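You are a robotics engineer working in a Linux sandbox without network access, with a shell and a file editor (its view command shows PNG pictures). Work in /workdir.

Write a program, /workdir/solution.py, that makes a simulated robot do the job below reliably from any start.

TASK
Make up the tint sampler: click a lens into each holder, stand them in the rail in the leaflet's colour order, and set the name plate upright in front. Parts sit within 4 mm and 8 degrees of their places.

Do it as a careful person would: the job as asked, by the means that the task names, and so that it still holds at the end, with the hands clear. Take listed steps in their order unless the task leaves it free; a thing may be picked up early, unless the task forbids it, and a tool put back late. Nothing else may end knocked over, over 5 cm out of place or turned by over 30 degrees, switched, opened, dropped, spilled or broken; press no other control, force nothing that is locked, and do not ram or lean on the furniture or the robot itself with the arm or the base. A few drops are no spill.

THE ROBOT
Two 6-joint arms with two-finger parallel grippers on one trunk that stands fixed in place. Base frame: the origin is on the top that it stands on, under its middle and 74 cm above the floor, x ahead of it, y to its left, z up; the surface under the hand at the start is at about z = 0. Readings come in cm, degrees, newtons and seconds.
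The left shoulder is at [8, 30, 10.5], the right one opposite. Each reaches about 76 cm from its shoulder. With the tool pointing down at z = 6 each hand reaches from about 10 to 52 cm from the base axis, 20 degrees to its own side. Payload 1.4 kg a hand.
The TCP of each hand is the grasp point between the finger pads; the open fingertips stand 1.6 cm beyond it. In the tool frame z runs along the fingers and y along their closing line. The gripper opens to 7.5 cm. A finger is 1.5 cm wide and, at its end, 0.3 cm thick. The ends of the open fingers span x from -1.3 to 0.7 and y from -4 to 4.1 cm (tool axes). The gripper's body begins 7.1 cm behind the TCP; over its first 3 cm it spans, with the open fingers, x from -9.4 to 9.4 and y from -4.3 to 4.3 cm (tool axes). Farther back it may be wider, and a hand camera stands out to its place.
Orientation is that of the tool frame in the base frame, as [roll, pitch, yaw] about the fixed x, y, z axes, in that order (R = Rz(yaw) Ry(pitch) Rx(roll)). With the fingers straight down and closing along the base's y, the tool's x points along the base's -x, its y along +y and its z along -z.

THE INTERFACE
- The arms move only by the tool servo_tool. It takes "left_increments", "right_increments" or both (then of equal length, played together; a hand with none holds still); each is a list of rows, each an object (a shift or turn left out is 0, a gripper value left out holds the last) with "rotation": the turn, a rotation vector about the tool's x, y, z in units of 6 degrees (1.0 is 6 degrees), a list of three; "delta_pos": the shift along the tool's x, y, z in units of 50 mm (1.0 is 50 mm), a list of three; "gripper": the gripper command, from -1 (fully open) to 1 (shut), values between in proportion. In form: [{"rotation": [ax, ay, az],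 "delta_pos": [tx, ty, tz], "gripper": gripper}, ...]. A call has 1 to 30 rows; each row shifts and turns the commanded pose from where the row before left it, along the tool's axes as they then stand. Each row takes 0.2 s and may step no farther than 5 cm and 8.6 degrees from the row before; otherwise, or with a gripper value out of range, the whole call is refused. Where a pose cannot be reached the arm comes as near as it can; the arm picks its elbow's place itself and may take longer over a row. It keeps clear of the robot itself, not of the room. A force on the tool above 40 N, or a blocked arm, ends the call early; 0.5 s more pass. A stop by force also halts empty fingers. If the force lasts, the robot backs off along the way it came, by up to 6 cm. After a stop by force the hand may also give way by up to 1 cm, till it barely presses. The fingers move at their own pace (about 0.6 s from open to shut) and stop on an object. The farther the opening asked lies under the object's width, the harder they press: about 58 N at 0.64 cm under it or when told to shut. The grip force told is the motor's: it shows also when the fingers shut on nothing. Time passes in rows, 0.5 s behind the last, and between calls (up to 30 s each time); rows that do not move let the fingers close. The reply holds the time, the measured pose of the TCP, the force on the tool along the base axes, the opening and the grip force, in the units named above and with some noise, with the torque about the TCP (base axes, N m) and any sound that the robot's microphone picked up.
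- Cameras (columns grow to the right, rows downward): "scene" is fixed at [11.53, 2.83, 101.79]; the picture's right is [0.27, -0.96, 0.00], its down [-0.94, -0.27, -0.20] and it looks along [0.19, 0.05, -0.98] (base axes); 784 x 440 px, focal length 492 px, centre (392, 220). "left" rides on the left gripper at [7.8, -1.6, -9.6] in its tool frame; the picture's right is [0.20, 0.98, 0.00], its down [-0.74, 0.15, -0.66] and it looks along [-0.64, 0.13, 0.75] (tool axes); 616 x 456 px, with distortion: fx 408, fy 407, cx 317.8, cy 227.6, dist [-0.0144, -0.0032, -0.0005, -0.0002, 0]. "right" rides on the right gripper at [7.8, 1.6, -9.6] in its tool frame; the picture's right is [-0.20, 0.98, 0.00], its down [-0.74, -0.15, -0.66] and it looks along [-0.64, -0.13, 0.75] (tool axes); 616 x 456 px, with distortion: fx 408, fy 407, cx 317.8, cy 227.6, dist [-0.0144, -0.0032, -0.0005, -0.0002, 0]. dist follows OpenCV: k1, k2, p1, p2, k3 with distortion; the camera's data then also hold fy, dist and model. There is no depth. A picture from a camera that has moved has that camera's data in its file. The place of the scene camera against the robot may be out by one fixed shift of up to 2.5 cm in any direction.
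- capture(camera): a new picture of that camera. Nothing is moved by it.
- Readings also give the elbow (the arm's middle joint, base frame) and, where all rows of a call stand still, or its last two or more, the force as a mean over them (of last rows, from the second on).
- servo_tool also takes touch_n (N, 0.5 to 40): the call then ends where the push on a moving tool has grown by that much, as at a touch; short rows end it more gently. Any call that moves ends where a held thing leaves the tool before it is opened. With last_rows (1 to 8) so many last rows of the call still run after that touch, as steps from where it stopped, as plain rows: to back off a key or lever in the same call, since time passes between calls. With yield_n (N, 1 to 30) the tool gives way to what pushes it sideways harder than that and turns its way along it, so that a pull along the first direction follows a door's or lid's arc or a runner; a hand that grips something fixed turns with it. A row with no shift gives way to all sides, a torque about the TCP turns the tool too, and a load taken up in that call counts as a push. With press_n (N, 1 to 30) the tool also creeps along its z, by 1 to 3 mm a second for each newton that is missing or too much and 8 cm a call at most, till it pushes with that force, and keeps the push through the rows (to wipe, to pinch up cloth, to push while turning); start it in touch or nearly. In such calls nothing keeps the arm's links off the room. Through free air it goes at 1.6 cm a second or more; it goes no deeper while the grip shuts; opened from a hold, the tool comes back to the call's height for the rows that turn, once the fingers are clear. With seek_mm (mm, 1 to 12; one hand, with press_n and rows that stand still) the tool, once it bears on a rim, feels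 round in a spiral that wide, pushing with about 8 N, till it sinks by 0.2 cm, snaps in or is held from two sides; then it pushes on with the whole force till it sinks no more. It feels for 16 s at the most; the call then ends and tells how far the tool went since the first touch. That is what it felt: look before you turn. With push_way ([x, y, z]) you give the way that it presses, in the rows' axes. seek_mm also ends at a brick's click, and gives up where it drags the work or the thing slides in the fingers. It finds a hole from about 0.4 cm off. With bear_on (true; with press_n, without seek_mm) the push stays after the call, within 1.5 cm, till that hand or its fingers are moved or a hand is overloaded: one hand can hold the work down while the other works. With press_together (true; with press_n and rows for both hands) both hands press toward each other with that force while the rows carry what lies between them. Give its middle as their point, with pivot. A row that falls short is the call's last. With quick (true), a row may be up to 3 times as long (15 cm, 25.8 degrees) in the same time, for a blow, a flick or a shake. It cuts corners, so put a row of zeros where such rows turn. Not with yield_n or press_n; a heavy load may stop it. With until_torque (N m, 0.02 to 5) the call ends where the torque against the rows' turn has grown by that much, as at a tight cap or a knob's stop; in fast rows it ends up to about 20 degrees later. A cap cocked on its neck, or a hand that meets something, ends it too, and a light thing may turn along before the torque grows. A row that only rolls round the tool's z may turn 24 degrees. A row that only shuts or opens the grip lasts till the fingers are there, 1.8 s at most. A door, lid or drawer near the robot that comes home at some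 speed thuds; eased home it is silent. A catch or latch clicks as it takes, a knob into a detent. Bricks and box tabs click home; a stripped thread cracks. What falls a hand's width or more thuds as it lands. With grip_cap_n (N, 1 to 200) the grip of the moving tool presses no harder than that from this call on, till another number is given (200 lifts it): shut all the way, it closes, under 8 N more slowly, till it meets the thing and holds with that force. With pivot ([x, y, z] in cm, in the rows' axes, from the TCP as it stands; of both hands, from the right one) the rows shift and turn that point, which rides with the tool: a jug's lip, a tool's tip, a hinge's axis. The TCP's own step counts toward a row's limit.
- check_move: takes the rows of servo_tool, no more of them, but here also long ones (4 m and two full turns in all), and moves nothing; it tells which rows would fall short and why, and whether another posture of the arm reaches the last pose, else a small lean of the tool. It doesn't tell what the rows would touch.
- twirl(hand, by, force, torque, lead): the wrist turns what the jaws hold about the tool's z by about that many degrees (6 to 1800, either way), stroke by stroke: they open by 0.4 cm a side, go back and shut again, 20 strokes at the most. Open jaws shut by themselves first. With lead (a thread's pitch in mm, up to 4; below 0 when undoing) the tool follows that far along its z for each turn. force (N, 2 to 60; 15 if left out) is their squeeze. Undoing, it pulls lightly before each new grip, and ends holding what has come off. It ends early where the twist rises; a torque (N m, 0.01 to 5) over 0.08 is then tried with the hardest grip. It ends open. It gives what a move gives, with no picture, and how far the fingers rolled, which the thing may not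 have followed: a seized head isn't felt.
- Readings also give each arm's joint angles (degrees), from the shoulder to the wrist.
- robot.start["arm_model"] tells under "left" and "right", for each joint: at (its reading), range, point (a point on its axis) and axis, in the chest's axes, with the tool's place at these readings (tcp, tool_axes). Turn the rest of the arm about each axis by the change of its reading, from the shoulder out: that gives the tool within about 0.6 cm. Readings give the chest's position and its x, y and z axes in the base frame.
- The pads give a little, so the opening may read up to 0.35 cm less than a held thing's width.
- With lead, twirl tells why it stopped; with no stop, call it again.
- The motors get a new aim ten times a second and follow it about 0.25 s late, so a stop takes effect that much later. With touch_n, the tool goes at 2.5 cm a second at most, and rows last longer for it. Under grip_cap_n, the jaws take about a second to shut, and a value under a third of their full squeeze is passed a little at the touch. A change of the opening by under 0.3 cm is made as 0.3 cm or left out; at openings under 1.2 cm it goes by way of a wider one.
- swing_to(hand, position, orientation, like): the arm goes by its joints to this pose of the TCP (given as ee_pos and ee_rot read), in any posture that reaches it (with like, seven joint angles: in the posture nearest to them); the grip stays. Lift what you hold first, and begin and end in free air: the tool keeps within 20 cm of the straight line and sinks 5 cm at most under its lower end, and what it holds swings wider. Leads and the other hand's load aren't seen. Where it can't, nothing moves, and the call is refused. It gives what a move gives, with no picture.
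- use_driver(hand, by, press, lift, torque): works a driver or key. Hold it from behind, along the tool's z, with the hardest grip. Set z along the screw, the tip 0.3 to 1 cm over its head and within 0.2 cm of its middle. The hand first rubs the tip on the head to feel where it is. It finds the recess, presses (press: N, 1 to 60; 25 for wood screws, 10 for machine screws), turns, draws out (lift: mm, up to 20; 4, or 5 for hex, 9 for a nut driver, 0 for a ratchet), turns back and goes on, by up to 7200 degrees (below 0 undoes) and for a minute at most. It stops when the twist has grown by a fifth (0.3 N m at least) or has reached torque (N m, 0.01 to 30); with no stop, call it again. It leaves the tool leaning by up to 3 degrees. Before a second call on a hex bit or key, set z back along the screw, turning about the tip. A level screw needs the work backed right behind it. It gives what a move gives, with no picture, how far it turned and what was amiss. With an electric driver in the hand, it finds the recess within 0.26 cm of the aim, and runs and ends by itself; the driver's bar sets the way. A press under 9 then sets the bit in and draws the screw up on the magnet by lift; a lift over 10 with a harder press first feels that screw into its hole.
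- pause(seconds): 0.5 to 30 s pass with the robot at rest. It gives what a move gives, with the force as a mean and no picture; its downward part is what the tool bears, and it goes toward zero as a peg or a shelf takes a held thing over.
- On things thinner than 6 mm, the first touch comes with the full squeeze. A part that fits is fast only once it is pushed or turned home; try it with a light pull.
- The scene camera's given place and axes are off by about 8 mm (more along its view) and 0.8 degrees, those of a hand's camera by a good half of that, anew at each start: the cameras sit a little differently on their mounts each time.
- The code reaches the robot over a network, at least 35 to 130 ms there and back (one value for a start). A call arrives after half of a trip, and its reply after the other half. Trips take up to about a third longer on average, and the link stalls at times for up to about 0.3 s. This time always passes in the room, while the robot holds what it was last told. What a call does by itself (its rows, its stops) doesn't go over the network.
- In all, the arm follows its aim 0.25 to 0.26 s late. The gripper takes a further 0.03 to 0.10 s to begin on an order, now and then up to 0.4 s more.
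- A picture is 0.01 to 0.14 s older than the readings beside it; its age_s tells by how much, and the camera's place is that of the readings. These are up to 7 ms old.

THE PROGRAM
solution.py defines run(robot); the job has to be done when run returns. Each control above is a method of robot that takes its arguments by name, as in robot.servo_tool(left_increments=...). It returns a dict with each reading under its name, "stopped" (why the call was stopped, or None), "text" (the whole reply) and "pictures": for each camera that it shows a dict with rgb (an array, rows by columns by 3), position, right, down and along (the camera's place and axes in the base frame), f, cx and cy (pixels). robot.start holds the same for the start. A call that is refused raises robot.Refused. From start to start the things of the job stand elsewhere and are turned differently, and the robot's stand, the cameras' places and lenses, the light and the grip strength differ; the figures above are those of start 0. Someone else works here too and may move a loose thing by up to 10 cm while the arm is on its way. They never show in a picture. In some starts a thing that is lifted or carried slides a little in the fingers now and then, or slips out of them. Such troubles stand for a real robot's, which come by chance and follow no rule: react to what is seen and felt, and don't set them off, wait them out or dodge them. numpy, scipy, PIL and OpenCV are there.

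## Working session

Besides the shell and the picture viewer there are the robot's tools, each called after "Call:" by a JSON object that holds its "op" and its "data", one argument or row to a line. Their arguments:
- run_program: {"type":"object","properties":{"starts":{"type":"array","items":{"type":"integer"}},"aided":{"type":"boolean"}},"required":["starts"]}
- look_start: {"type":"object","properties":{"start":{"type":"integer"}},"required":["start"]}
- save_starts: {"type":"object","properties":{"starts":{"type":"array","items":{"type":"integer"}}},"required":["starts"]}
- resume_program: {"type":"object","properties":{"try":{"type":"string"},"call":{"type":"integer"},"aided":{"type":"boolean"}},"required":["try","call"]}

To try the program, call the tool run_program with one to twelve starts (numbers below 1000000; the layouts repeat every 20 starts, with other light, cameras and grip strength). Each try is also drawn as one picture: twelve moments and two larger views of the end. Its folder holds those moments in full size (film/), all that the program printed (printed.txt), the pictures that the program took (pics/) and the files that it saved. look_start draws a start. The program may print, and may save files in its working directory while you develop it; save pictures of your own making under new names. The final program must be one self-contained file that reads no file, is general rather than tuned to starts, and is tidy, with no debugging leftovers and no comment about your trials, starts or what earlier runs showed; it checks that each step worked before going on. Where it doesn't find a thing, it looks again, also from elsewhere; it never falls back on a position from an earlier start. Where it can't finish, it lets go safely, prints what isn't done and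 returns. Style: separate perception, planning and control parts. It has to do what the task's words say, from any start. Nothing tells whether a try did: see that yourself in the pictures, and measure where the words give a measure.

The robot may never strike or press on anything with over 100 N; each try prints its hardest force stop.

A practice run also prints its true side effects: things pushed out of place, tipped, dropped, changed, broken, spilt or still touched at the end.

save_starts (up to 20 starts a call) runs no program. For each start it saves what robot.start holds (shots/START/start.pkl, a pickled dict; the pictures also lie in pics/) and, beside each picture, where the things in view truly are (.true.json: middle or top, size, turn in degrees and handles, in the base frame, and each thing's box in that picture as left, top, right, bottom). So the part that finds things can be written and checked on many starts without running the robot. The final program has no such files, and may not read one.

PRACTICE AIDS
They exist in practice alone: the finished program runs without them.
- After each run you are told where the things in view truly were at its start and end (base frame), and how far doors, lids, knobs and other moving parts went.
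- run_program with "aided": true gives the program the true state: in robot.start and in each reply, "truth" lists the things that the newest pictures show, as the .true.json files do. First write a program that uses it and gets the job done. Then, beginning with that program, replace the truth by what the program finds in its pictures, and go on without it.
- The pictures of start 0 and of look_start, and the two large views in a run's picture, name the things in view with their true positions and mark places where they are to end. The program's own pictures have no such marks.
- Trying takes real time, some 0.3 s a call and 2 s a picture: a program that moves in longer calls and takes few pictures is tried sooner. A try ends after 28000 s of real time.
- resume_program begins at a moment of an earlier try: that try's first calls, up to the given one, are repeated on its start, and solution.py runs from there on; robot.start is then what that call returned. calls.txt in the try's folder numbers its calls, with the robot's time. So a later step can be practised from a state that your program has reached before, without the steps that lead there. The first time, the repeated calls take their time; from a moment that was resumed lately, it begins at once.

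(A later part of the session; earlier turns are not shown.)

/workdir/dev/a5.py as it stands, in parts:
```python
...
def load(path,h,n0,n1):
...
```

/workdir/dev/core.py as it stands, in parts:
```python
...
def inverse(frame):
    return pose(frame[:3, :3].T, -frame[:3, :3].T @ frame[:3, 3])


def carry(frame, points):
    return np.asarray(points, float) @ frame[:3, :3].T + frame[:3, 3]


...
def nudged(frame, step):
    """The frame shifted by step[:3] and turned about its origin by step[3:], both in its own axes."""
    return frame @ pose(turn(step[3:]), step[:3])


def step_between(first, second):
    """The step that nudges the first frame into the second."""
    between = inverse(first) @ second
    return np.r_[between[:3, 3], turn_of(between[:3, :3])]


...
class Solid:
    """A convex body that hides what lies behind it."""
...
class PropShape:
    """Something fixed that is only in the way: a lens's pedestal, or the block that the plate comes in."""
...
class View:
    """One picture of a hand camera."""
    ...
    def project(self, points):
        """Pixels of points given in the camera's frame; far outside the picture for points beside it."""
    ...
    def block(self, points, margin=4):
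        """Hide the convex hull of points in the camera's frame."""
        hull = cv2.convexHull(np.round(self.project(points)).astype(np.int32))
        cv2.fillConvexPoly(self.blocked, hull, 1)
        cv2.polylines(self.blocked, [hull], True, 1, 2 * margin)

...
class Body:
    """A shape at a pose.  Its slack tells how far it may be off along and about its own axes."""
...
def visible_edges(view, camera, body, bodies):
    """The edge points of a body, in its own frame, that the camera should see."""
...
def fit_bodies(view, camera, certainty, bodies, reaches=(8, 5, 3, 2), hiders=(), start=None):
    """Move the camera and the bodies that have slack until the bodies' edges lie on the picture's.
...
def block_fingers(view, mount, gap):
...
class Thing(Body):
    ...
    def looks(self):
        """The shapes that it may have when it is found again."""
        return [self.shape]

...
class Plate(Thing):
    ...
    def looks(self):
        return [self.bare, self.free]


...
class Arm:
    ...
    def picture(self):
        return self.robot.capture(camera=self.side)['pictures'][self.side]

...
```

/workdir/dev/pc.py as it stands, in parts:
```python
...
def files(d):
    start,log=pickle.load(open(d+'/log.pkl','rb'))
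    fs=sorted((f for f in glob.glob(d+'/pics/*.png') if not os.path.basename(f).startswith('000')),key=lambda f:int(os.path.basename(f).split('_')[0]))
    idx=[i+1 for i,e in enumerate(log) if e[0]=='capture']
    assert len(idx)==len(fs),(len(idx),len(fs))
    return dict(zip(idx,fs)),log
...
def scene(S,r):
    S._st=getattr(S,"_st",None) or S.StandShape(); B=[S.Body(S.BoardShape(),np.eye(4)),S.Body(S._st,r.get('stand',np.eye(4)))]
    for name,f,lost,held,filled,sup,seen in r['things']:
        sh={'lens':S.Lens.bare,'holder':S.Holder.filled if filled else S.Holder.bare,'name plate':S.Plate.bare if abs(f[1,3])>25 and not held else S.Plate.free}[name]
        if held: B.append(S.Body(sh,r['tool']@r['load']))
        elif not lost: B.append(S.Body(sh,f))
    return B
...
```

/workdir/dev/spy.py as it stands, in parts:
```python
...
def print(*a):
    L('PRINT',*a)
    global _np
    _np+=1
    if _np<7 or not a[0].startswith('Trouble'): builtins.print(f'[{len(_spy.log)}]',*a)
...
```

```bash
cd /workdir/dev && cat p2_shapes.py
```

```text
# ======================================================================================
# Shapes of the things
# ======================================================================================

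BOARD_HALF = (14.5, 40.0)
BOARD_FACE_HALF = (14.32, 39.83)
BOARD_TOP = 0.9
PEDESTAL_TOP = 2.1
PEDESTAL_RADIUS = 1.3

LENS_RADIUS = 2.09
LENS_THICKNESS = 0.4
LENS_RIM = 0.29

RING_RADIUS = 2.64
RING_HOLE = 1.87
RING_MOUTH = 2.28
RING_LEDGE = 0.476
HOLDER_THICKNESS = 0.8
HANDLE_HALF_WIDTH = 0.696
HANDLE_END = 7.98
HANDLE_FOOT = 0.02
HANDLE_TOP = 0.745
TAPER = (0.205, 0.126, 0.06)
RING_BEVEL = 0.092
FOOT_BEVEL = 0.052
GLANCING = 0.15

PLATE_HALF_LENGTH = 6.0
PLATE_HALF_THICKNESS = 0.15
PLATE_HEIGHT = 3.4
STRIPE = (3.05, 3.37)
STRIPE_HALF_LENGTH = 5.956
REST_HALF = (6.59, 0.8)
REST_HEIGHT = 0.99

# The stand's frame lies on the table under its middle, x away from the robot and y along the rail.
# All places are given in that frame as it is at the start.
SLOTS = 7
STAND_BEHIND_BOARD_MIDDLE = 7.5
BASE_HALF = (4.95, 20.97)
BASE_TOP = 2.5
BASE_BEVEL = 0.08
BASE_FOOT = 0.05
RAIL_HALF_LENGTH = 20.31
RAIL_FRONT = -1.9
SLOT_PITCH = 5.8
SLOT_HALF_WIDTH = 0.735
SLOT_CHAMFER = 0.38
SLOT_FLOOR = 2.08
FRONT_WALL_END = 3.28
BACK_WALL_END = 5.08
BACK_WALL_FACE = 2.79
BACK_WALL_REAR = 1.97
FRONT_WALL_FACE = 3.63
FRONT_WALL_OUTSIDE = 4.24
PLATE_SLOT_X = -4.0
PLATE_BOX_HALF = (0.71, 6.71)
PLATE_MOUTH_HALF = (0.35, 6.22)
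PLATE_BOX_TOP = 3.49

# The slots lean back by 45 degrees: SLOT_UP runs up a slot, SLOT_OUT out of its back wall.
SLOT_UP = unit([1.0, 0.0, 1.0])
SLOT_OUT = unit([-1.0, 0.0, 1.0])

# A finger's outline in the tool frame, y counted outward from half the opening.
FINGER_OUTLINE = np.array([[-4.21, 0.10, -3.0], [-0.65, -0.04, 1.24], [0.59, -0.02, 1.46],
                           [0.73, 0.21, 1.40], [0.81, 0.65, -1.42], [0.87, 1.46, -3.5]])
PAD_OUTLINE = np.array([[0.81, 0, -1.42], [0.73, 0, 1.4], [0.6, 0, 1.48], [-0.65, 0, 1.26], [-4.21, 0, -3.0]])
FINGER_ROOT = np.array([[0.9, 2.75, -6.2], [0.9, 2.85, -9.0], [0.9, 0.2, -9.0], [-6.0, 0.2, -5.0]])


class Solid:
    """A convex body that hides what lies behind it."""

    def __init__(self, corners):
        self.corners = np.asarray(corners, float)
        self.planes = np.unique(ConvexHull(corners).equations.round(6), axis=0)

    def distance(self, points):
        """How far the nearest of the points keeps off, at the least; negative inside."""
        return (points @ self.planes[:, :3].T + self.planes[:, 3]).max(1).min()

    def hides(self, eye, points, grown=-0.03):
        at_eye = self.planes[:, :3] @ eye + self.planes[:, 3] - grown
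        at_point = points @ self.planes[:, :3].T + self.planes[:, 3] - grown
        with np.errstate(divide='ignore', invalid='ignore'):
            crossing = at_eye / (at_eye - at_point)
        enters = np.where((at_eye > 0) & (at_point < 0), crossing, 0.0).max(1)
        leaves = np.where((at_eye < 0) & (at_point > 0), crossing, 1.0).min(1)
        return (enters < leaves) & ~((at_eye > 0) & (at_point > 0)).any(1)


class Outlined(Solid):
    """A convex body that also knows its edges."""

    def __init__(self, corners, spacing):
        super().__init__(corners)
        corners, lines = self.corners, []
        touching = np.abs(corners @ self.planes[:, :3].T + self.planes[:, 3]) < 1e-4
        for first, second in itertools.combinations(range(len(corners)), 2):
            faces = self.planes[touching[first] & touching[second]]
            if len(faces) == 2:
                points, ways = sample_line(corners[first], corners[second], spacing, 0.04)
                left_first = np.cross(faces[0, :3], faces[1, :3]) @ ways[0] > 0
                lines.append((points, ways, np.tile(faces if left_first else faces[::-1], (len(points), 1, 1))))
        self.points, self.ways, self.faces = joined(lines)

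    def facing(self, eye):
        """How squarely the eye sees the two faces beside each edge point, as a cosine."""
        return (self.faces[..., :3] * unit(eye - self.points)[:, None]).sum(2)

    def outline(self, eye, glancing=0.0):
        """The edges against the background, with the body on their left.

        A glossy face that is seen at a glancing angle mirrors the background, and counts as such.
        """
        left, right = (self.facing(eye) > glancing).T
        return self.points[left != right], (self.ways * np.where(left, 1, -1)[:, None])[left != right]

    def creases(self, eye):
        """The edges between two faces that are both well in view."""
        in_view = self.facing(eye).min(1) > 0.05
        return self.points[in_view], self.ways[in_view]


def box_corners(xs, ys, zs):
    return np.array(list(itertools.product(xs, ys, zs)), float)


def block_corners(half, height):
    return box_corners(*np.outer(half, (-1, 1)), (0.0, height))


def circle(radius, count):
    angle = (np.arange(count) + 0.5) * 2 * np.pi / count
    radial = np.c_[np.cos(angle), np.sin(angle), np.zeros(count)]
    return radius * radial, np.cross(Z, radial)


def polygon(corners, spacing, margin=0.0, closed=True):
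    corners = [np.asarray(corner, float) for corner in corners]
    ends = zip(corners, corners[1:] + corners[:1]) if closed else zip(corners, corners[1:])
    return joined([sample_line(start, end, spacing, margin) for start, end in ends])


def rectangle(half, z, spacing, margin=0.0, x=0.0):
    signs = ((1, -1), (1, 1), (-1, 1), (-1, -1))
    return polygon([(x + i * half[0], j * half[1], z) for i, j in signs], spacing, margin)


def joined(parts):
    return tuple(np.concatenate(column) for column in zip(*parts))


def with_contrast(lines, contrast):
    """Contrast 1: darker on the left of the line's direction, seen from above; 0: not known."""
    return lines[0], lines[1], np.full(len(lines[0]), float(contrast))


def unhidden(lines, eye, solid):
    seen = ~solid.hides(eye, lines[0], 0.08)
    return tuple(column[seen] for column in lines)


def wall_silhouette(lines, low, high, eye):
    """The outline of an upright wall: its foot where it faces the eye, else its top."""
    points, ways = lines
    facing = ((eye - points) * np.cross(ways, Z)).sum(1) > 0
    near, far = (low, high) if eye[2] > (low + high) / 2 else (high, low)
    return points + np.where(facing, near, far)[:, None] * Z, ways


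def disc(radius, low, high):
    points = circle(radius, 16)[0]
    return Solid(np.r_[points + Z * low, points + Z * high])


def beside_line(xs, inner, outer, z):
    """Pairs of points to both sides of a stretch of the x axis."""
    return np.array([[(x, side * inner, z), (x, side * outer, z)] for x in xs for side in (1, -1)])


def around_circle(inner, outer, z):
    radial = circle(1.0, 16)[0]
    return np.stack([inner * radial, outer * radial], 1) + Z * z


# A loose thing's shape has solids, edges, and probes: pairs of points, the first on a dark or tinted
# part of it and the second on the pale board beside it.  Its yaws are those to try when searching.

class LensShape:
    """Origin in the middle of the lens."""

    probes = around_circle(1.7, 2.6, 0.0)
    yaws = (0,)

    def __init__(self):
        self.rim = circle(LENS_RADIUS, 56)
        self.solids = [disc(LENS_RADIUS, -LENS_THICKNESS / 2, LENS_THICKNESS / 2)]

    def edges(self, eye):
        return with_contrast(wall_silhouette(self.rim, -LENS_RIM / 2, LENS_RIM / 2, eye), 1)


class HolderShape:
    """Origin under the middle of the ring, recess up, the handle along -x."""

    probes = np.r_[around_circle(2.3, 3.5, 0.4), beside_line(np.linspace(-7.4, -3.8, 6), 0.0, 1.5, 0.4)]
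    yaws = range(0, 360, 6)

    def __init__(self, filled):
        self.filled = filled
        points, ways = circle(RING_RADIUS, 64)
        free = (points[:, 0] > 0) | (np.abs(points[:, 1]) > HANDLE_HALF_WIDTH + 0.15)
        self.outer = points[free], ways[free]
        points, ways = circle(RING_HOLE, 40)
        self.hole = points, -ways
        across, through = np.array([-1, 1]) * HANDLE_HALF_WIDTH, np.array([HANDLE_FOOT, HANDLE_TOP])
        tapered = np.array([1, -1])
        self.handle = Outlined(np.r_[box_corners((-RING_RADIUS, TAPER[0] - HANDLE_END), across, through),
                                     box_corners([-HANDLE_END], across + tapered * TAPER[1],
                                                 through + tapered * TAPER[2])], 0.2)
        self.solids = [self.handle, disc(RING_RADIUS, 0.0, HOLDER_THICKNESS)]

    def edges(self, eye):
        points, ways = wall_silhouette(self.outer, FOOT_BEVEL, HOLDER_THICKNESS - RING_BEVEL, eye)
        seen = ~self.handle.hides(eye, points)
        parts = [(points[seen], ways[seen])]
        points, ways = self.handle.outline(eye, GLANCING)
        seen = (points[:, 0] < -RING_RADIUS - 0.3) & ~self.solids[1].hides(eye, points, 0.1)
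        parts.append((points[seen], ways[seen]))
        if not self.filled:
            points, ways = wall_silhouette(self.hole, 0.0, RING_LEDGE, eye)
            seen = np.ones(len(points), bool)
            for height, radius in ((HOLDER_THICKNESS, RING_MOUTH - 0.1), (RING_LEDGE, RING_HOLE + 0.01)):
                share = (height - points[:, 2]) / (eye[2] - points[:, 2])
                seen &= np.linalg.norm((points + share[:, None] * (eye - points))[:, :2], axis=1) < radius
            parts.append((points[seen], ways[seen]))
        return with_contrast(joined(parts), 1)


class PlateShape:
    """Origin under the middle of the plate, x along it.  Both faces bear lettering and a dark stripe.

    At first the plate stands in a wooden rest, which shows its place better than its own thin ends do.
    """

    probes = beside_line(np.linspace(-5.5, 5.5, 12), 0.3, 2.6, 1.7)
    yaws = range(-90, 90, 4)

    def __init__(self, in_rest):
        self.plate = Outlined(block_corners((PLATE_HALF_LENGTH, PLATE_HALF_THICKNESS), PLATE_HEIGHT), 0.1)
        self.rest = Outlined(block_corners(REST_HALF, REST_HEIGHT), 0.15) if in_rest else None
        self.solids = [self.plate] + [self.rest] * in_rest

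    def edges(self, eye):
        points, ways = self.plate.creases(eye)
        at_ends = np.abs(ways[:, 0]) < 0.5
        parts = [with_contrast(joined([self.plate.outline(eye), (points[at_ends], ways[at_ends])]), 0)]
        if self.rest:
            parts = [unhidden(parts[0], eye, self.rest), unhidden(with_contrast(self.rest.outline(eye), 1), eye, self.plate)]
        side = np.sign(eye[1])
        if abs(eye[1]) > 0.08 * np.linalg.norm(eye):
            corners = [(side * x, side * PLATE_HALF_THICKNESS, z) for x, z in (
                (STRIPE_HALF_LENGTH, STRIPE[0]), (-STRIPE_HALF_LENGTH, STRIPE[0]),
                (-STRIPE_HALF_LENGTH, STRIPE[1]), (STRIPE_HALF_LENGTH, STRIPE[1]))]
            parts.append(with_contrast(polygon(corners, 0.3), 1))
        return joined(parts)


class PropShape:
    """Something fixed that is only in the way: a lens's pedestal, or the block that the plate comes in."""

    def __init__(self, solid):
        self.solids = [solid]


def in_rail(up, out, y):
    return up * SLOT_UP + out * SLOT_OUT + y * Y


def slot_y(index):
    """Slots are counted from the left, as the robot faces the stand."""
    return ((SLOTS - 1) / 2 - index) * SLOT_PITCH


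def slot_place(index):
    """The pose of a holder that is home in its slot."""
    return pose(np.c_[SLOT_UP, Y, SLOT_OUT], in_rail(SLOT_FLOOR + HANDLE_END, BACK_WALL_FACE, slot_y(index)))


PLATE_PLACE = flat_pose(PLATE_SLOT_X, 0.0, BASE_TOP, 90.0)


class BoardShape:
    """The pale board that everything stands on."""

    solids = ()

    def __init__(self):
        points, ways = rectangle(BOARD_FACE_HALF, BOARD_TOP, 1.0, 0.5, -STAND_BEHIND_BOARD_MIDDLE)
        self.border = with_contrast((points, -ways), 1)

    def edges(self, eye):
        return self.border


class StandShape:
    """The base, the rail with its slots, and the slot for the plate."""

    def __init__(self):
        end = RAIL_HALF_LENGTH
        shoulder = np.array([RAIL_FRONT, 0, FRONT_WALL_OUTSIDE / SLOT_OUT[2] + RAIL_FRONT])
        front = [np.array([RAIL_FRONT, 0, BASE_TOP]), shoulder, in_rail(FRONT_WALL_END, FRONT_WALL_OUTSIDE, 0),
                 in_rail(FRONT_WALL_END, FRONT_WALL_FACE + 0.2, 0)]
        back = [in_rail(BACK_WALL_END, BACK_WALL_FACE, 0), in_rail(BACK_WALL_END, BACK_WALL_REAR, 0)]
        back.append(np.array([back[1][0], 0, BASE_TOP]))
        feet = [np.array([x, 0, BASE_TOP]) for x in (front[3][0], -1.3)]
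        self.solids = [Solid(box_corners((-BASE_HALF[0], BASE_HALF[0]), (-BASE_HALF[1], BASE_HALF[1]),
                                         (BOARD_TOP, BASE_TOP))),
                       Solid(box_corners(PLATE_SLOT_X + np.array([-1, 1]) * PLATE_BOX_HALF[0],
                                         (-PLATE_BOX_HALF[1], PLATE_BOX_HALF[1]), (BASE_TOP, PLATE_BOX_TOP))),
                       Solid([p + s * end * Y for p in front + feet[:1] for s in (-1, 1)]),
                       Solid([p + s * end * Y for p in back + feet[1:] for s in (-1, 1)])]
        lines = [sample_line(p - end * Y, p + end * Y, 0.8, 0.3) for p in front[:3] + back[:2]]
        for side in (-1, 1):
            lines.append(polygon([p + side * end * Y for p in front[:3]], 0.3, 0.15, closed=False))
            lines.append(polygon([p + side * end * Y for p in back], 0.3, 0.15, closed=False))
        borders = [end] + [slot_y(i) + s * SLOT_HALF_WIDTH for i in range(SLOTS) for s in (1, -1)] + [-end]
        for left, right in zip(borders[::2], borders[1::2]):
            side = [(SLOT_FLOOR, left), (BACK_WALL_END - SLOT_CHAMFER, left), (BACK_WALL_END, left - SLOT_CHAMFER),
                    (BACK_WALL_END, right + SLOT_CHAMFER), (BACK_WALL_END - SLOT_CHAMFER, right), (SLOT_FLOOR, right)]
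            self.solids.append(Solid([in_rail(up, out, y) for up, y in side
                                      for out in (BACK_WALL_FACE, FRONT_WALL_FACE)]))
            face = [in_rail(up, FRONT_WALL_FACE, y) for up, y in side]
            lines += [polygon(face[:3], 0.25, 0.08, closed=False), sample_line(face[2], face[3], 0.7, 0.2),
                      polygon(face[3:], 0.25, 0.08, closed=False)]
        lines += [rectangle(PLATE_BOX_HALF, PLATE_BOX_TOP, 0.4, 0.15, PLATE_SLOT_X),
                  rectangle(PLATE_MOUTH_HALF, PLATE_BOX_TOP, 0.4, 0.1, PLATE_SLOT_X)]
        self.fixed_lines = with_contrast(joined(lines), 0)
        self.base = rectangle(BASE_HALF, 0.0, 0.6, 0.3)

    def edges(self, eye):
        base = with_contrast(wall_silhouette(self.base, BOARD_TOP + BASE_FOOT, BASE_TOP - BASE_BEVEL, eye), 1)
        points, ways, contrast = joined([self.fixed_lines, base])
        seen = ~np.any([solid.hides(eye, points, -0.12 if i == 0 else -0.03) for i, solid in enumerate(self.solids)], axis=0)
        return points[seen], ways[seen], contrast[seen]


class FingersShape:
    """Both fingers at one opening, in the tool frame."""

    def __init__(self, gap):
        self.gap = gap
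        self.solids = []

    def corners(self, side, outline=FINGER_OUTLINE):
        return (outline + Y * self.gap / 2) * [1, side, 1]

    def edges(self, eye):
        parts = []
        for side in (1, -1):
            corners = self.corners(side)
            inner_face_seen = self.gap > 1.0 and side * eye[1] < self.gap / 2 - 0.7
            for i in range(0 if inner_face_seen else 2, len(corners) - 1):
                points, ways = sample_line(corners[i], corners[i + 1], 0.12 if i == 2 else 0.25, 0.06)
                parts.append((points, -side * ways))
        return with_contrast(joined(parts), 1)


def hand_points(gap):
    """Points on the fingers and on the underside of the gripper's body, in the tool frame."""
    outer_edge = [(-0.65, 0.25, 1.24), (-4.2, 1.3, -3.0)]
    finger = np.r_[polygon(np.r_[FINGER_ROOT[3:], FINGER_OUTLINE, FINGER_ROOT[:1]], 0.6, closed=False)[0],
                   polygon(outer_edge, 0.6, closed=False)[0], FINGER_OUTLINE[1:4], outer_edge[:1]] + Y * gap / 2
    body = box_corners(np.linspace(-9.4, 9.4, 11), np.linspace(-4.3, 4.3, 5), [-7.1])
    return np.r_[finger, finger * [1, -1, 1], body]
```

```bash
cd /workdir/dev && cat p35_model.py p6_plan.py t9.py pc.py spy.py
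```

```text
# ======================================================================================
# Perception: where the arms truly are
# ======================================================================================

class Chain:
    """An arm's kinematics as its motors read them."""

    def __init__(self, start, side):
        model = start['arm_model'][side]
        chest = pose(np.array(start['chest axes']).T, start['chest position'])
        self.moving = [i for i, (low, high) in enumerate(model['range']) if high > low]
        self.home = np.array(model['at'])[self.moving]
        self.limits = np.array(model['range'])[self.moving]
        self.points = carry(chest, np.array(model['point'])[self.moving])
        self.axes = unit(np.array(model['axis'])[self.moving] @ chest[:3, :3].T)
        self.tool = chest @ pose(Rotation.from_matrix(np.array(model['tool_axes']).T).as_matrix(), model['tcp'])
        self.shoulder = self.points[0] * [1, 1, 0]

    def forward(self, joints):
        """The tool's pose, and each joint's axis and a point on it."""
        link, axes, points = np.eye(4), [], []
        for point, axis, angle in zip(self.points, self.axes, joints - self.home):
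            axes.append(link[:3, :3] @ axis)
            points.append(carry(link, point))
            rotation = turn(axis * angle)
            link = link @ pose(rotation, point - rotation @ point)
        return link @ self.tool, np.array(axes), np.array(points)

    def tool_and_slopes(self, joints):
        """The tool's pose, and its nudge for a degree of each joint."""
        tool, axes, points = self.forward(joints)
        return tool, nudges_by_turns(tool, axes, points)

    def weight_torques(self, joints):
        """Roughly what the arm's own weight asks of each joint, in N m."""
        tool, axes, points = self.forward(joints)
        masses = ((2, (points[1] + points[2]) / 2, 1.2), (3, (points[2] + points[3]) / 2, 1.0),
                  (4, points[4], 0.5), (6, carry(tool, (1.0, 0.0, -9.0)), 0.9))
        torques = np.zeros(6)
        for bearers, place, kg in masses:
            lever = place - points[:bearers]
            torques[:bearers] += 0.0981 * kg * (axes[:bearers, 1] * lever[:, 0] - axes[:bearers, 0] * lever[:, 1])
        return torques

    def margin(self, joints):
        return float(np.minimum(joints - self.limits[:, 0], self.limits[:, 1] - joints).min())


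def nudges_by_turns(frame, axes, points):
    """The nudge of a frame (one column each) for a turn of one degree about each axis."""
    shifts = np.radians(np.cross(axes, frame[:3, 3] - points))
    return np.r_[(shifts @ frame[:3, :3]).T, (axes @ frame[:3, :3]).T]


def passed_on(offset):
    """The matrix that turns a frame's nudge into that of a frame fixed to it at this offset."""
    slides = np.r_[offset[:3, :3].T, np.zeros((3, 3))]
    return np.c_[slides, nudges_by_turns(offset, np.eye(3), np.zeros((3, 3)))]


def solve_joints(tool_and_slopes, target, joints):
    """Joint angles that put the tool at the target, or None."""
    weights = np.array([1, 1, 1, 0.35, 0.35, 0.35])
    for _ in range(30):
        tool, slopes = tool_and_slopes(joints)
        error = step_between(tool, target) * weights
        if np.abs(error).max() < 0.002:
            return joints
        slopes = slopes * weights[:, None]
        change = np.linalg.solve(slopes.T @ slopes + 1e-4 * np.eye(6), slopes.T @ error)
        joints = joints + change * min(1.0, 25 / np.abs(change).max())
    return None


class TrueArm:
    """A Kalman estimate, fed by the hand's camera, of how the arm differs from its readings."""

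    OFFSET, SAG, BACKLASH, LOCAL, BASE, TOOL = (slice(i, i + 6) for i in range(0, 36, 6))
    LOCAL_SPREAD = np.array([0.06, 0.06, 0.06, 0.12, 0.12, 0.1])
    LOCAL_RANGE = 40.0
    PLAY = 0.17
    GIVE = np.array([0.0, 0.1, 0.05, 0.5, 0.5, 0.0])  # degrees a N m
    PICTURE_NOISE = np.array([0.015, 0.015, 0.02, 0.05, 0.05, 0.05])

    def __init__(self, chain, mount):
        self.chain = chain
        self.mount = mount
        self.joints = chain.home
        self.foot = pose(place=chain.shoulder)
        self.play = np.zeros(6)
        self.state = np.zeros(36)
        self.state[self.SAG] = self.GIVE
        self.state[self.BACKLASH] = (-0.16, -0.03, -0.01, -0.05, -0.08, -0.05)
        spread = np.r_[[1.5, 1.5, 2.0, 2.5, 2.5, 2.0], [0.01, 0.15, 0.2, 0.6, 0.6, 0.3], [0.04] * 6,
                       self.LOCAL_SPREAD, [1.2, 1.2, 1.0, 0.7, 1.0, 1.0], [0.15, 0.15, 0.15, 0.4, 0.4, 0.4]]
        self.covariance = np.diag(spread ** 2)
        self.correct(chain.tool @ mount, np.diag(np.array([1.0, 1.0, 0.8, 5.0, 5.0, 5.0]) ** -2.0))

    def refer_to(self, frame):
        """From now on give all poses in this frame, whose place is known only roughly."""
        self.foot = inverse(frame) @ self.foot
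        self.covariance[self.BASE, self.BASE] += np.diag([2.0, 2.0, 0.0, 0.0, 0.0, 3.0]) ** 2

    def follow(self, joints):
        """Take note that the motors have turned to these angles."""
        moved = joints - self.joints
        self.play = np.clip(self.play + moved / self.PLAY, -1, 1)
        self.joints = joints
        keep = np.ones(len(self.state))
        keep[self.LOCAL] = np.exp(-np.linalg.norm(moved) / self.LOCAL_RANGE)
        self.state *= keep
        self.covariance *= np.outer(keep, keep)
        self.covariance[self.LOCAL, self.LOCAL] += np.diag((1 - keep[self.LOCAL] ** 2) * self.LOCAL_SPREAD ** 2)

    def motor_angles(self, joints):
        """The motors' angles for these joint angles, once the gears' play is taken up."""
        way = np.clip((joints - self.joints) / 0.02 + self.play, -1, 1)
        return joints - self.state[self.BACKLASH] * (way - self.play)

    def tool_and_slopes(self, joints):
        state = self.state
        true_joints = (joints + state[self.OFFSET] + state[self.LOCAL] + state[self.BACKLASH] * self.play
                       + state[self.SAG] * self.chain.weight_torques(joints))
        tool, slopes = self.chain.tool_and_slopes(true_joints)
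        on_foot = shifted(tool, -self.chain.shoulder)
        return nudged(nudged(self.foot, state[self.BASE]) @ on_foot, state[self.TOOL]), slopes

    def tool(self):
        return self.tool_and_slopes(self.joints)[0]

    def camera(self):
        return self.tool() @ self.mount

    def camera_slopes(self):
        tool, by_joints = self.tool_and_slopes(self.joints)
        by_base = passed_on(inverse(self.foot) @ tool)
        return passed_on(self.mount) @ np.c_[by_joints, by_joints * self.chain.weight_torques(self.joints),
                                             by_joints * self.play, by_joints, by_base, np.eye(6)]

    def camera_covariance(self):
        slopes = self.camera_slopes()
        return slopes @ self.covariance @ slopes.T + np.diag(self.PICTURE_NOISE ** 2)

    def correct(self, camera, information):
        """Learn from a measured pose of the camera."""
        noise = np.linalg.inv(information + 1e-4 * np.eye(6)) + np.diag(self.PICTURE_NOISE ** 2)
        surprise = step_between(self.camera(), camera)
        self.covariance *= np.clip(surprise @ np.linalg.solve(self.camera_covariance() + noise, surprise) / 30, 1, 4)
        before = self.state.copy()
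        for _ in range(3):
            slopes = self.camera_slopes()
            gain = self.covariance @ slopes.T @ np.linalg.inv(slopes @ self.covariance @ slopes.T + noise)
            self.state = before + gain @ (step_between(self.camera(), camera) + slopes @ (self.state - before))
        rest = np.eye(len(before)) - gain @ slopes
        self.covariance = rest @ self.covariance @ rest.T + gain @ noise @ gain.T


# ======================================================================================
# Planning: postures and routes
# ======================================================================================

DOWN = np.diag([-1.0, 1.0, -1.0])
LANE_X = -7.4
SHOULDER_HEIGHT = 8.5
LEAST_SHOULDER_ROOM = 9.7


def tool_pose(place, yaw=0.0, pitch=0.0):
    """Fingers down, then leaning forward by the pitch, then turned by the yaw."""
    return pose(turn(Z * yaw) @ turn(-Y * pitch) @ DOWN, place)


def bearing(arm, place):
    """The yaw of a place as seen from an arm's shoulder, and its distance."""
    offset = (place - arm.true.foot[:3, 3])[:2]
    return float(np.degrees(np.arctan2(offset[1], offset[0]))), float(np.linalg.norm(offset))


def shoulder_room(arm, tool):
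    """The way from an arm's shoulder to the camera on its hand, for a pose of the tool as the motors read it."""
    camera = carry(tool, (7.8, -1.6 * arm.outward, -9.6)) - arm.chain.shoulder
    return camera - Z * min(camera[2], SHOULDER_HEIGHT)


def strain_of(arm, joints):
    """How awkward a posture is: near a joint's end or near the arm's own shoulder.  Infinite if too much so."""
    chain = arm.chain
    tool = chain.forward(joints)[0]
    room = np.linalg.norm(shoulder_room(arm, tool)) - LEAST_SHOULDER_ROOM
    margin = min(chain.margin(joints), (joints[2] - chain.limits[2, 0]) / 3)
    if margin < 2.5 or room < 0.6 or np.linalg.norm((tool[:3, 3] - chain.shoulder)[:2]) < 13.5:
        return np.inf
    return (max(0.0, 10 - margin) / 5) ** 2 + max(0.0, 2.2 - room) ** 2


def posture_for(arm, tool):
    """Joint angles that put the tool there, and their strain."""
    yaw, distance = bearing(arm, tool[:3, 3])
    if not 12 < distance < 68:
        return None, np.inf
    guess = arm.chain.home.copy()
    guess[0] += yaw - yaw_of(arm.true.foot)
    guess[5] += wrapped(yaw - yaw_of(tool[:, 1:]) + 90)
    joints = solve_joints(arm.true.tool_and_slopes, tool, guess)
    return joints, np.inf if joints is None else strain_of(arm, joints)


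def distance_to(points, bodies):
    least = np.inf
    for body in bodies:
        own = carry(inverse(body.frame), points)
        least = min([least] + [solid.distance(own) for solid in body.shape.solids])
    return least


def clearance(points, bodies):
    """How far these points keep from the bodies, the board and the leaflet's side of the table."""
    behind_board = BOARD_HALF[0] - STAND_BEHIND_BOARD_MIDDLE + 3.0
    return min(points[:, 2].min() - BOARD_TOP, (behind_board + 0.3 * points[:, 2] - points[:, 0]).min(),
               distance_to(points, bodies))


def load_points(load):
    if load is None:
        return np.zeros((0, 3))
    corners = np.concatenate([solid.corners for solid in load.shape.solids])
    return carry(load.frame, np.r_[corners, [corner + (other - corner) * share for corner, other in
                                             zip(corners[:4], corners[4:8]) for share in (0.25, 0.5, 0.75)]])


def leg_between(arm, first, second, pace):
    """Postures that take the tool straight from one posture's place to another's, or None."""
    start, end = (arm.true.tool_and_slopes(joints)[0] for joints in (first, second))
    count = int(max(1, np.ceil(np.linalg.norm((end - start)[:3, 3]) / pace), np.ceil(np.abs(second - first).max() / 6)))
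    postures = []
    for share in np.arange(1, count + 1) / count:
        guess = first + share * (second - first)
        tool = pose(arm.true.tool_and_slopes(guess)[0][:3, :3], (start + share * (end - start))[:3, 3])
        joints = solve_joints(arm.true.tool_and_slopes, tool, guess)
        if joints is None or arm.chain.margin(joints) < 1.0:
            return None
        postures.append(joints)
    return postures


def route_to(arm, target, bodies, gap, pace=1.6):
    """Postures that lead to the target clear of everything.  A load goes low, and round the stand if it can."""
    start = arm.tool()
    points = np.r_[hand_points(gap), load_points(arm.load)]
    ends = [clearance(carry(tool, points), bodies) for tool in (start, target)]

    def is_clear(joints):
        tool = arm.true.tool_and_slopes(joints)[0]
        needed = [room - 0.1 + 0.25 * np.linalg.norm((tool - end)[:3, 3]) for room, end in zip(ends, (start, target))]
        near_start = np.abs(joints - arm.true.joints).max() < 10
        return (near_start or strain_of(arm, joints) < np.inf) and \
            clearance(carry(tool, points), bodies) > min([1.2] + needed)

    def cost(keys):
        places = np.array([key[:3, 3] for key in keys])
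        along = np.concatenate([np.linspace(first, second, 12) for first, second in zip(places, places[1:])])
        over_stand = (along[1:, 0] > -BASE_HALF[0] - 2) & (np.abs(along[1:, 1]) < BASE_HALF[1] + 2)
        return np.linalg.norm(np.diff(along, axis=0), axis=1) @ (1 + 3 * over_stand * (arm.load is not None))

    options = []
    for height, lane in itertools.product((0.0, 7.0, 9.0, 12.0), (None, LANE_X, 2 * LANE_X)):
        first, last = (shifted(end, Z * max(0.0, height - end[2, 3])) for end in (start, target))
        vias = [] if lane is None else [shifted(end, X * min(0.0, lane - end[0, 3])) for end in (first, last)]
        options.append([start, first] + vias + [last, target])
    for keys in sorted(options, key=cost):
        route = [arm.true.joints]
        for before, key in zip(keys, keys[1:]):
            if np.abs(key - before).max() > 1e-6:
                joints = posture_for(arm, key)[0]
                leg = None if joints is None else leg_between(arm, route[-1], joints, pace)
                if leg is None or not all(map(is_clear, leg)):
                    break
                route += leg + leg[-1:]
        else:
            return route[1:-1] or route
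    raise Trouble(f'the {arm.side} arm has no clear way to {target[:3, 3].round(1)}')


def viewpoint(arm, place, bodies, swing=0.0, distance=12.0):
    """A pose from which the arm's camera has this place in the free part of its picture, or None."""
    yaw = bearing(arm, place)[0]
    for pitch, extra in itertools.product((0, 10, -10, 25, 40), (0, 30, -30, 60, -60)):
        tool = tool_pose(place, yaw + swing + extra, pitch) @ pose(place=(2.2, 0.0, -distance))
        points = carry(tool, np.r_[hand_points(0.0), load_points(arm.load)])
        if posture_for(arm, tool)[1] < 2 and clearance(points, bodies) > 2:
            return tool
    return None
import sys,glob,pickle,numpy as np,pc,core as S,time
np.set_printoptions(precision=2,suppress=True,linewidth=200)
for d in sorted(glob.glob('../runs/'+sys.argv[1]+'*')):
    F,log=pc.files(d); R=pickle.load(open(d+'/looks.pkl','rb')); out=[]; t0=time.time(); n=0
    for r in R[:int(sys.argv[2])]:
        if not r['ok']: continue
        v=S.View(pc.picture(F,log,r['call'])); S.block_fingers(v,r['mount'],r['gap']); g=S.Sighting(v,r['tool']@r['mount']); n+=1
        P=S.Plate(S.Plate.bare,S.flat_pose(-15,-34.5,0.9)); sh=P.share_in(g)
        f=S.things_in(g,S.Plate,S.Plate.bare,[S.Body(S.StandShape(),np.eye(4))])
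        if f or sh>0.5: out.append(f"{r['call']}({sh:.1f}):"+' '.join(f'{t.frame[:2,3]-[-15,-34.5]}{S.yaw_of(t.frame):.1f} s{t.support:.2f}/{t.seen}' for t in f))
    print(d[-3:],'%.1fs'%((time.time()-t0)/n),' | '.join(out),flush=True)
"""pc.py run call call ... : montage (m1.png) of the captures at these log numbers; option -o draws the model's edges"""
import pickle,sys,glob,os,cv2,numpy as np,mont
def files(d):
    start,log=pickle.load(open(d+'/log.pkl','rb'))
    fs=sorted((f for f in glob.glob(d+'/pics/*.png') if not os.path.basename(f).startswith('000')),key=lambda f:int(os.path.basename(f).split('_')[0]))
    idx=[i+1 for i,e in enumerate(log) if e[0]=='capture']
    assert len(idx)==len(fs),(len(idx),len(fs))
    return dict(zip(idx,fs)),log
def picture(F,log,c):
    side=log[c-1][1]['camera']; p=dict(log[c-1][2]['pictures'][side]); p['rgb']=cv2.imread(F[c])[:,:,::-1].copy(); return p
def scene(S,r):
    S._st=getattr(S,"_st",None) or S.StandShape(); B=[S.Body(S.BoardShape(),np.eye(4)),S.Body(S._st,r.get('stand',np.eye(4)))]
    for name,f,lost,held,filled,sup,seen in r['things']:
        sh={'lens':S.Lens.bare,'holder':S.Holder.filled if filled else S.Holder.bare,'name plate':S.Plate.bare if abs(f[1,3])>25 and not held else S.Plate.free}[name]
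        if held: B.append(S.Body(sh,r['tool']@r['load']))
        elif not lost: B.append(S.Body(sh,f))
    return B
if __name__=='__main__':
    a=sys.argv[1:]; ov='-o' in a; a=[x for x in a if x!='-o']; d=glob.glob('../runs/*'+a[0])[-1] if not os.path.isdir(a[0]) else a[0]
    F,log=files(d); ims=[]; R={r['call']:r for r in pickle.load(open(d+'/looks.pkl','rb'))}
    for c in map(int,a[1:]):
        im=cv2.imread(F[c])[::-1,::-1].copy()
        if ov and c in R:
            import core as S,dbg
            r=R[c]; v=S.View(picture(F,log,c)); S.block_fingers(v,r['mount'],r['gap']); im=dbg.overlay(S,v,r['tool']@r['mount'],scene(S,r),scale=1)
        cv2.putText(im,str(c),(4,20),0,0.7,(0,255,255),2); ims.append(im)
    n=len(ims); mont.mont(ims,'m1.png',min(n,3) if n!=4 else 2,False,float(os.environ.get('SC',0.7 if n>2 else 1.0)))


import pickle,builtins,time
np.set_printoptions(precision=2,suppress=True,linewidth=200)
_np=0; _f=None; _job=None; _spy=None; _rec=[]
def L(*a):
    global _f
    _f=_f or open("log.txt","w"); builtins.print(f'[{len(_spy.log) if _spy else 0}]',*a,file=_f,flush=True)
def print(*a):
    L('PRINT',*a)
    global _np
    _np+=1
    if _np<7 or not a[0].startswith('Trouble'): builtins.print(f'[{len(_spy.log)}]',*a)
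class Spy:
    def __init__(s,r): s.r=r; s.start=r.start; s.log=[]; s.Refused=r.Refused
    def __getattr__(s,n):
        f=getattr(s.r,n)
        def g(**k):
            o=f(**k); p=dict(o)
            if n=='capture': p['pictures']={c:{a:b for a,b in d.items() if a!='rgb'} for c,d in o['pictures'].items()}
            s.log.append((n,k,p))
            if o.get('stopped') or o.get('heard'): L('REPLY',o.get('stopped'),o.get('heard'))
            return o
        return g
def _d(x):
    if isinstance(x,Thing): return f'{x.name}{x.slot if not getattr(x,"lens",None) else x.lens.slot}@{x.frame[:3,3]}/{yaw_of(x.frame):.0f}'
    if isinstance(x,Arm): return x.side
    if isinstance(x,Move) and x.arm: return f'move({x.arm.side} {x.cost:.1f} pitch {"-" if x.grip is None else round(np.degrees(np.arcsin(-x.grip[2,0])))})'
    if isinstance(x,np.ndarray) and x.shape==(4,4): return f'{x[:3,3]}/{yaw_of(x):.0f}'
    return '' if callable(x) else str(x)
def _wrap(cls,name,after=None,before=True):
    f=getattr(cls,name)
    def g(s,*a,**k):
        if before: L(name.upper(),*map(_d,a))
        r=f(s,*a,**k)
        if after:
            try: after(s,r,*a,**k)
            except Exception as e: L('SPYERR',name,repr(e))
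        return r
    setattr(cls,name,g)
_wrap(Job,'carry_out'); _wrap(Job,'inspect',lambda s,r,*a:a or [L(' final',_d(t),t.placed and step_between(s.bench.goal_of(t),t.frame),t.lost) for t in s.bench.things]+[L(' stand',_d(s.bench.stand.frame))],False)
_wrap(Hands,'push',lambda s,r,a,g:L(' short',round(r,2)),False)
for _n in ('push_home','pick_up','set_down','lay_in','click','sweep_in','insert','recover','park'): _wrap(Hands,_n)
_wrap(Bench,'search_slot',lambda s,r,g,t:L('  slot search',_d(t),t.lost,step_between(s.goal_of(t),t.frame),round(t.support,2),t.seen),False)
_wrap(Job,'find_again'); _wrap(Bench,'admit'); _wrap(Job,'read_leaflet',lambda s,r,_:L('slots',[_d(l) for l in s.bench.all(Lens)]))
_wrap(Bench,'recognise',lambda s,r,t:L(' recognise',_d(t),round(t.support,2),t.tints,r) if r or not s.missing(type(t)) else 0,False)
_wrap(Bench,'first_look',lambda s,r,a:L('first',a.side,r),False)
_wrap(Arm,'find_own_camera',lambda s,r:L('mount',s.side,r),False)
_settle=Arm.settle
def _settle2(s,t,tol=FINE,*a):
    n=len(_spy.log); e=step_between(s.tool(),t); _settle(s,t,tol,*a)
    if len(_spy.log)>n: L(' settled',tol[0],'from',e[:3],'in',len(_spy.log)-n,'to',round(np.abs(step_between(s.tool(),t)/tol).max(),1))
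Arm.settle=_settle2
_slide=Arm.slide
def _slide2(s,t,*a,**k):
    _slide(s,t,*a,**k); H=_job.hands; b=H.bench
    if b.held is not None and b.goal_of(b.held) is not None and np.linalg.norm(H.foot_in_slot(s))<4.5: L('  foot',H.foot_in_slot(s),'err',step_between(t,s.tool()),'F',s.force)
Arm.slide=_slide2
_init=Job.__init__
def _init2(s,r):
    global _job
    _init(s,r); _job=s
Job.__init__=_init2
_wrap(Arm,'press',lambda s,r,t,p,f:L(' press',round(np.linalg.norm(f)),'force',s.force,'off',carry(s.tool(),p)-carry(t,p),s.heard[-10:] if np.linalg.norm(f)>10 else ''),False)
_wrap(Hands,'let_go',lambda s,r,a:L(' let go',_d(r),'' if s.bench.goal_of(r) is None else step_between(s.bench.goal_of(r),r.frame)),False)
_wrap(Hands,'confirm',lambda s,r,a,t:L('  confirmed',_d(t),round(t.support,2),t.seen,step_between(s.bench.goal_of(t),t.frame) if t.placed else '',tint_of(r,t) if getattr(t,'lens',None) and t.frame[2,3]<2 else ''),False)
_look=Bench.look
def _look2(s,arm):
    T=arm.tool(); ld=arm.load and arm.load.frame; st=[(t.name,t.frame,t.lost,t is s.held) for t in s.things]; cov=arm.true.camera_covariance()
    r=_look(s,arm)
    L('  look',arm.side,'FAILED' if r is None else step_between(T,arm.tool()),*(['load',step_between(ld,arm.load.frame),round(arm.load.support,2),round(arm.gap,2)] if arm.load else []),'stand',s.stand.frame[:2,3],round(yaw_of(s.stand.frame),2),round(s.stand.support,2),s.stand.seen,*['LOST '+_d(t) for t in s.things if t.lost])
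    for t in s.things:
        if r is not None and t.placed and t.seen>=15: L('     placed',_d(t),step_between(s.goal_of(t),t.frame),round(t.support,2),t.seen)
    _rec.append(dict(stand=s.stand.frame,ok=r is not None,call=len(_spy.log),side=arm.side,before=T,tool=arm.tool(),cov=cov,mount=arm.true.mount,gap=arm.gap,load0=ld,load=arm.load and arm.load.frame,held=s.held and s.held.name,things0=st,things=[(t.name,t.frame,t.lost,t is s.held,getattr(t,'lens',None) is not None,t.support,t.seen) for t in s.things],props=[(p.shape.solids[0].corners,p.frame) for p in s.props]))
    return r
Bench.look=_look2
_run=run
def run(robot):
    global _spy
    _spy=Spy(robot); t0=time.process_time()
    try: _run(_spy)
    finally:
        L('cpu',round(time.process_time()-t0)); pickle.dump((robot.start,_spy.log),open('log.pkl','wb')); pickle.dump(_rec,open('looks.pkl','wb'))
```

```bash
cd /workdir/dev && ./lg.sh 024_start214 270 312 | cut -c1-190 | head -60; cat lg.sh; ls
```

```text
[271] settled 0.05 from [0.09 0.06 0.18] in 6 to 0.5
[272] look left [-0.01 0.01 -0.01 -0.03 -0.01 0.] load [0. 0. 0. 0. 0. 0.] 0.95 4.0 stand [0.16 0.03] -0.01 0.88 155
[272] confirmed holderNone@[-11.93 0.03 0.9]/0 0.95 86 
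[274] let go lens4@[-11.87 -0.01 2.38]/-56 
[275] CLICK left holder4@[-11.93 0.03 0.9]/0 [0.19 -0.28 2.54]/124
[277] look left [0.02 -0.01 -0.01 0.01 0.01 0.01] stand [0.18 0.01] -0.01 0.96 159
[277] confirmed holder4@[-11.92 -0. 0.9]/0 0.95 86 [0.9 0.5 0.05]
[279] look left [-0. 0.01 0.01 -0.06 0.01 0.02] stand [0.18 0.04] -0.01 0.98 127
[279] confirmed holder4@[-11.93 0.01 0.9]/0 0.96 91 [0.9 0.5 0.04]
[280] press 15 force [-0.61 0.22 15.68] off [-0.06 0.07 -0.21] 
[281] REPLY None snap
[281] press 20 force [-0.7 0.12 21.82] off [-0.14 0.07 -0.37] snap
[283] look left [-0.02 0.02 -0.05 -0.02 -0.08 -0.04] stand [0.16 0.] -0.02 0.95 162
[283] confirmed holder4@[-11.93 -0.01 0.9]/0 0.94 86 [0.89 0.5 0.05]
[283] PICK_UP holder5@[-11.94 -16.82 0.9]/4 move(right 0.3 pitch 0)
[283] PARK left
[287] look right [0.01 0.03 -0. -0.1 0.04 0.04] stand [0.17 -0.01] 0.01 0.83 82
[287] confirmed holder5@[-11.95 -16.83 0.9]/4 0.97 86 [0.99 0.4 0.73]
[290] settled 0.1 from [0.07 -0.03 0.19] in 1 to 0.6
[291] look right [-0.05 -0.03 0.01 0.1 -0.06 -0.] stand [0.17 -0.01] 0.01 0.93 30
[291] confirmed holder5@[-11.92 -16.82 0.9]/4 0.9 82 [0.92 0.33 0.66]
[294] INSERT right [5.3 -11.6 9.09]/-0
[296] look right FAILED load [0.02 -0.01 0.01 0.04 -0.01 0.16] 0.94 1.3 stand [0.17 -0.01] 0.01 0.93 30
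[296] PRINT Trouble: the right camera does not show what was expected.
[296] RECOVER
[298] PICK_UP holder5@[-11.92 -16.82 0.9]/4 move(right 0.0 pitch -)
[298] INSERT right [5.31 -11.61 9.09]/0
[300] look right FAILED load [0. -0. 0. 0.02 -0.05 0.] 0.9 1.3 stand [0.17 -0.01] 0.01 0.93 30
[300] PRINT Trouble: the right camera does not show what was expected.
[300] RECOVER
[302] PICK_UP holder5@[-11.92 -16.82 0.9]/4 move(right 0.0 pitch -)
[302] INSERT right [5.31 -11.61 9.09]/0
[304] look right FAILED load [0. -0. 0. 0.01 -0.04 -0.01] 0.88 1.3 stand [0.17 -0.01] 0.01 0.93 30
[304] PRINT Trouble: the right camera does not show what was expected.
[304] RECOVER
[306] PICK_UP holder5@[-11.92 -16.82 0.9]/4 move(right 0.0 pitch -)
[306] INSERT right [5.31 -11.61 9.09]/0
[308] look right FAILED load [-0. 0. -0. 0.01 -0.01 -0.01] 0.9 1.3 stand [0.17 -0.01] 0.01 0.93 30
[308] PRINT Trouble: the right camera does not show what was expected.
[308] RECOVER
[310] PICK_UP holder5@[-11.92 -16.82 0.9]/4 move(right 0.0 pitch -)
[310] INSERT right [5.31 -11.61 9.09]/0
[312] look right FAILED load [-0. -0. -0. 0.02 -0.01 -0.01] 0.92 1.3 stand [0.17 -0.01] 0.01 0.93 30
[312] PRINT Trouble: the right camera does not show what was expected.
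[312] RECOVER
#!/bin/bash
# lg.sh run from to : part of the log
d=$(ls -d ../runs/*$1 | tail -1); awk -F'[][]' -v a=$2 -v b=$3 '$2>=a && $2<=b' $d/log.txt | grep -v "${4:-  placed holder}" | sed 's/  */ /g; s/\[ /[/g; s/ \]/]/g' | cut -c1-${W:-170}
a1.py
a2.py
a4.py
a5.py
ba1.py
bak015
cam0.py
cl.py
core.py
d1.pkl
d1.py
d1q.pkl
d1s.pkl
d2.py
d3.py
dbg.py
ds.py
e1.py
e2.py
e3.py
e4.py
e5.py
e6.py
e7.py
ed.py
f1.py
f2.py
f3.py
fingers.pkl
fr.pkl
fr.py
fr2.py
g1.py
g2.py
g3.py
g4.py
g5.py
g6.py
g7.py
g8.py
h1.py
i1.py
ins.py
k1.py
k2.py
k3.py
k4.py
k5.py
k6.py
keep.py
lg.sh
li.py
lib0.py
m1.png
m2.png
m207.png
mk.sh
mkres.sh
mont.py
only_plate.py
ov.py
ov0.png
ov12.png
ov18.png
ov6.png
p1_geom.py
p2_shapes.py
p35_model.py
p3_view.py
p4_find.py
p5_leaflet.py
p65_moves.py
p6_plan.py
p7_control.py
p8_job.py
pc.py
pl.sh
probe.py
r11.pkl
replay.py
resume.py
rm.py
rm2.py
rp.py
rp2.py
spy.py
state.py
t1.py
t10.py
t2.py
t3.py
t4.py
t5.py
t6.py
t7.py
t8.py
t9.py
tr.py
v0.py
v1.py
v2.py
x0.py
z.png
zm.py
zoom.py
```

```bash
cd /workdir/dev && export OMP_NUM_THREADS=1 OPENBLAS_NUM_THREADS=1 && cat > t11.py <<'EOF'
import sys,glob,pickle,numpy as np,pc,core as S,time
np.set_printoptions(precision=2,suppress=True,linewidth=200)
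def setup(F,log,r):
    v=S.View(pc.picture(F,log,r['call'])); S.block_fingers(v,r['mount'],r['gap'])
    B=pc.scene(S,r); out=[B[0],S.Body(B[1].shape,B[1].frame,S.STAND_SLACK)]
    k=2
    for name,f,lost,held,filled,sup,seen in r['things']:
        if held:
            for solid in B[k].shape.solids: v.block(S.carry(S.inverse(r['mount'])@r['load'],solid.corners))
            k+=1
        elif not lost:
            out.append(S.Body(B[k].shape,f,S.LYING_SLACK)); k+=1
    props=[S.Body(S.PropShape(S.Solid(c)),f) for c,f in r['props']]
    return v,out,props
if __name__=='__main__':
    d=glob.glob('../runs/024_start214')[0]
    F,log=pc.files(d); R=pickle.load(open(d+'/looks.pkl','rb'))
    for r in R:
        if r['ok']: continue
        v,B,props=setup(F,log,r); exp=r['before']@r['mount']
        print(r['call'],'spread',np.sqrt(np.diag(r['cov'])))
        rng=np.random.default_rng(0); res=[]
        for i in range(25):
            st=S.nudged(exp,np.linalg.cholesky(r['cov'])@rng.normal(size=6)*2.5)
            T=[S.Body(b.shape,b.frame,b.slack) for b in B]
            cam,inf=S.fit_bodies(v,exp,np.linalg.inv(30*r['cov']),T,(14,9,6,4,3,2),props,st)
            res.append((T[1].support,T[1].seen,S.step_between(exp,cam)))
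        res.sort(key=lambda x:-x[0])
        for x in res[:4]: print('  ',round(x[0],2),x[1],x[2],'maha',round(np.sqrt(x[2]@np.linalg.solve(r['cov'],x[2])),1))
        if r['call']>296 and len(sys.argv)<2: break
EOF
python3 t11.py
```

```text
296 spread [0.08 0.09 0.13 0.35 0.16 0.24]
   0.85 110 [ 0.23  0.03  0.21 -1.13  0.51  0.54] maha 4.1
   0.85 110 [ 0.23  0.03  0.21 -1.12  0.51  0.54] maha 4.1
   0.85 110 [ 0.23  0.01  0.21 -1.22  0.51  0.54] maha 4.4
   0.85 110 [ 0.23  0.01  0.21 -1.19  0.5   0.54] maha 4.3
300 spread [0.08 0.09 0.13 0.35 0.16 0.24]
   0.89 108 [ 0.16  0.1   0.28 -1.12  0.4   0.56] maha 3.7
   0.89 108 [ 0.17  0.1   0.28 -1.13  0.4   0.56] maha 3.7
   0.88 108 [ 0.16  0.1   0.28 -1.12  0.41  0.56] maha 3.7
   0.88 108 [ 0.17  0.1   0.28 -1.14  0.4   0.56] maha 3.7
```

```bash
cd /workdir/dev && export OMP_NUM_THREADS=1 OPENBLAS_NUM_THREADS=1 && cat > t12.py <<'EOF'
import sys,glob,pickle,numpy as np,pc,core as S,time,t11,collections
np.set_printoptions(precision=2,suppress=True,linewidth=200)
def cases(starts,every):
    for n in starts:
        d=glob.glob(f'../runs/024_start{n}')[0]
        F,log=pc.files(d); R=pickle.load(open(d+'/looks.pkl','rb')); last=None
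        for r in R:
            jump=last is None or np.linalg.norm((r['tool']-last)[:3,3])>6; last=r['tool']
            if r['ok'] and jump and r['call']>60:
                kind='rail' if r['tool'][0,3]>-6 and abs(r['tool'][1,3])<22 else 'board'
                if kind=='rail' or r['call']%every==0: yield n,kind,F,log,r
def bench(fit,starts,scale=2.5,every=4):
    T=collections.Counter(); t0=time.time(); bad=[]
    for n,kind,F,log,r in cases(starts,every):
        v,B,props=t11.setup(F,log,r); true=r['tool']@r['mount']; rng=np.random.default_rng(r['call'])
        for i in range(2):
            exp=S.nudged(true,np.linalg.cholesky(r['cov'])@rng.normal(size=6)*scale)
            f=fit(v,exp,r['cov'],B,props)
            if f is None: T[kind,'none']+=1; bad.append((n,r['call'],'none')); continue
            e=S.step_between(true,f[0]); pts=np.concatenate([S.carry(b.frame,S.visible_edges(v,true,b,B+props)[0]) for b in B])
            px=np.linalg.norm(v.project(S.carry(S.inverse(true),pts))-v.project(S.carry(S.inverse(f[0]),pts)),axis=1)
            good=np.median(px)<2.5
            T[kind,'ok' if good else 'WRONG']+=1
            if not good: bad.append((n,r['call'],round(float(np.median(px)),1)))
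    print(sorted(T.items()),'%.0fs'%(time.time()-t0)); print(bad)
if __name__=='__main__':
    bench(S.fit_camera,[212,213,216,219])
EOF
python3 t12.py
```

```text
[(('board', 'ok'), 50), (('rail', 'none'), 5), (('rail', 'ok'), 59)] 39s
[(212, 314, 'none'), (213, 281, 'none'), (213, 340, 'none'), (216, 265, 'none'), (219, 282, 'none')]
```

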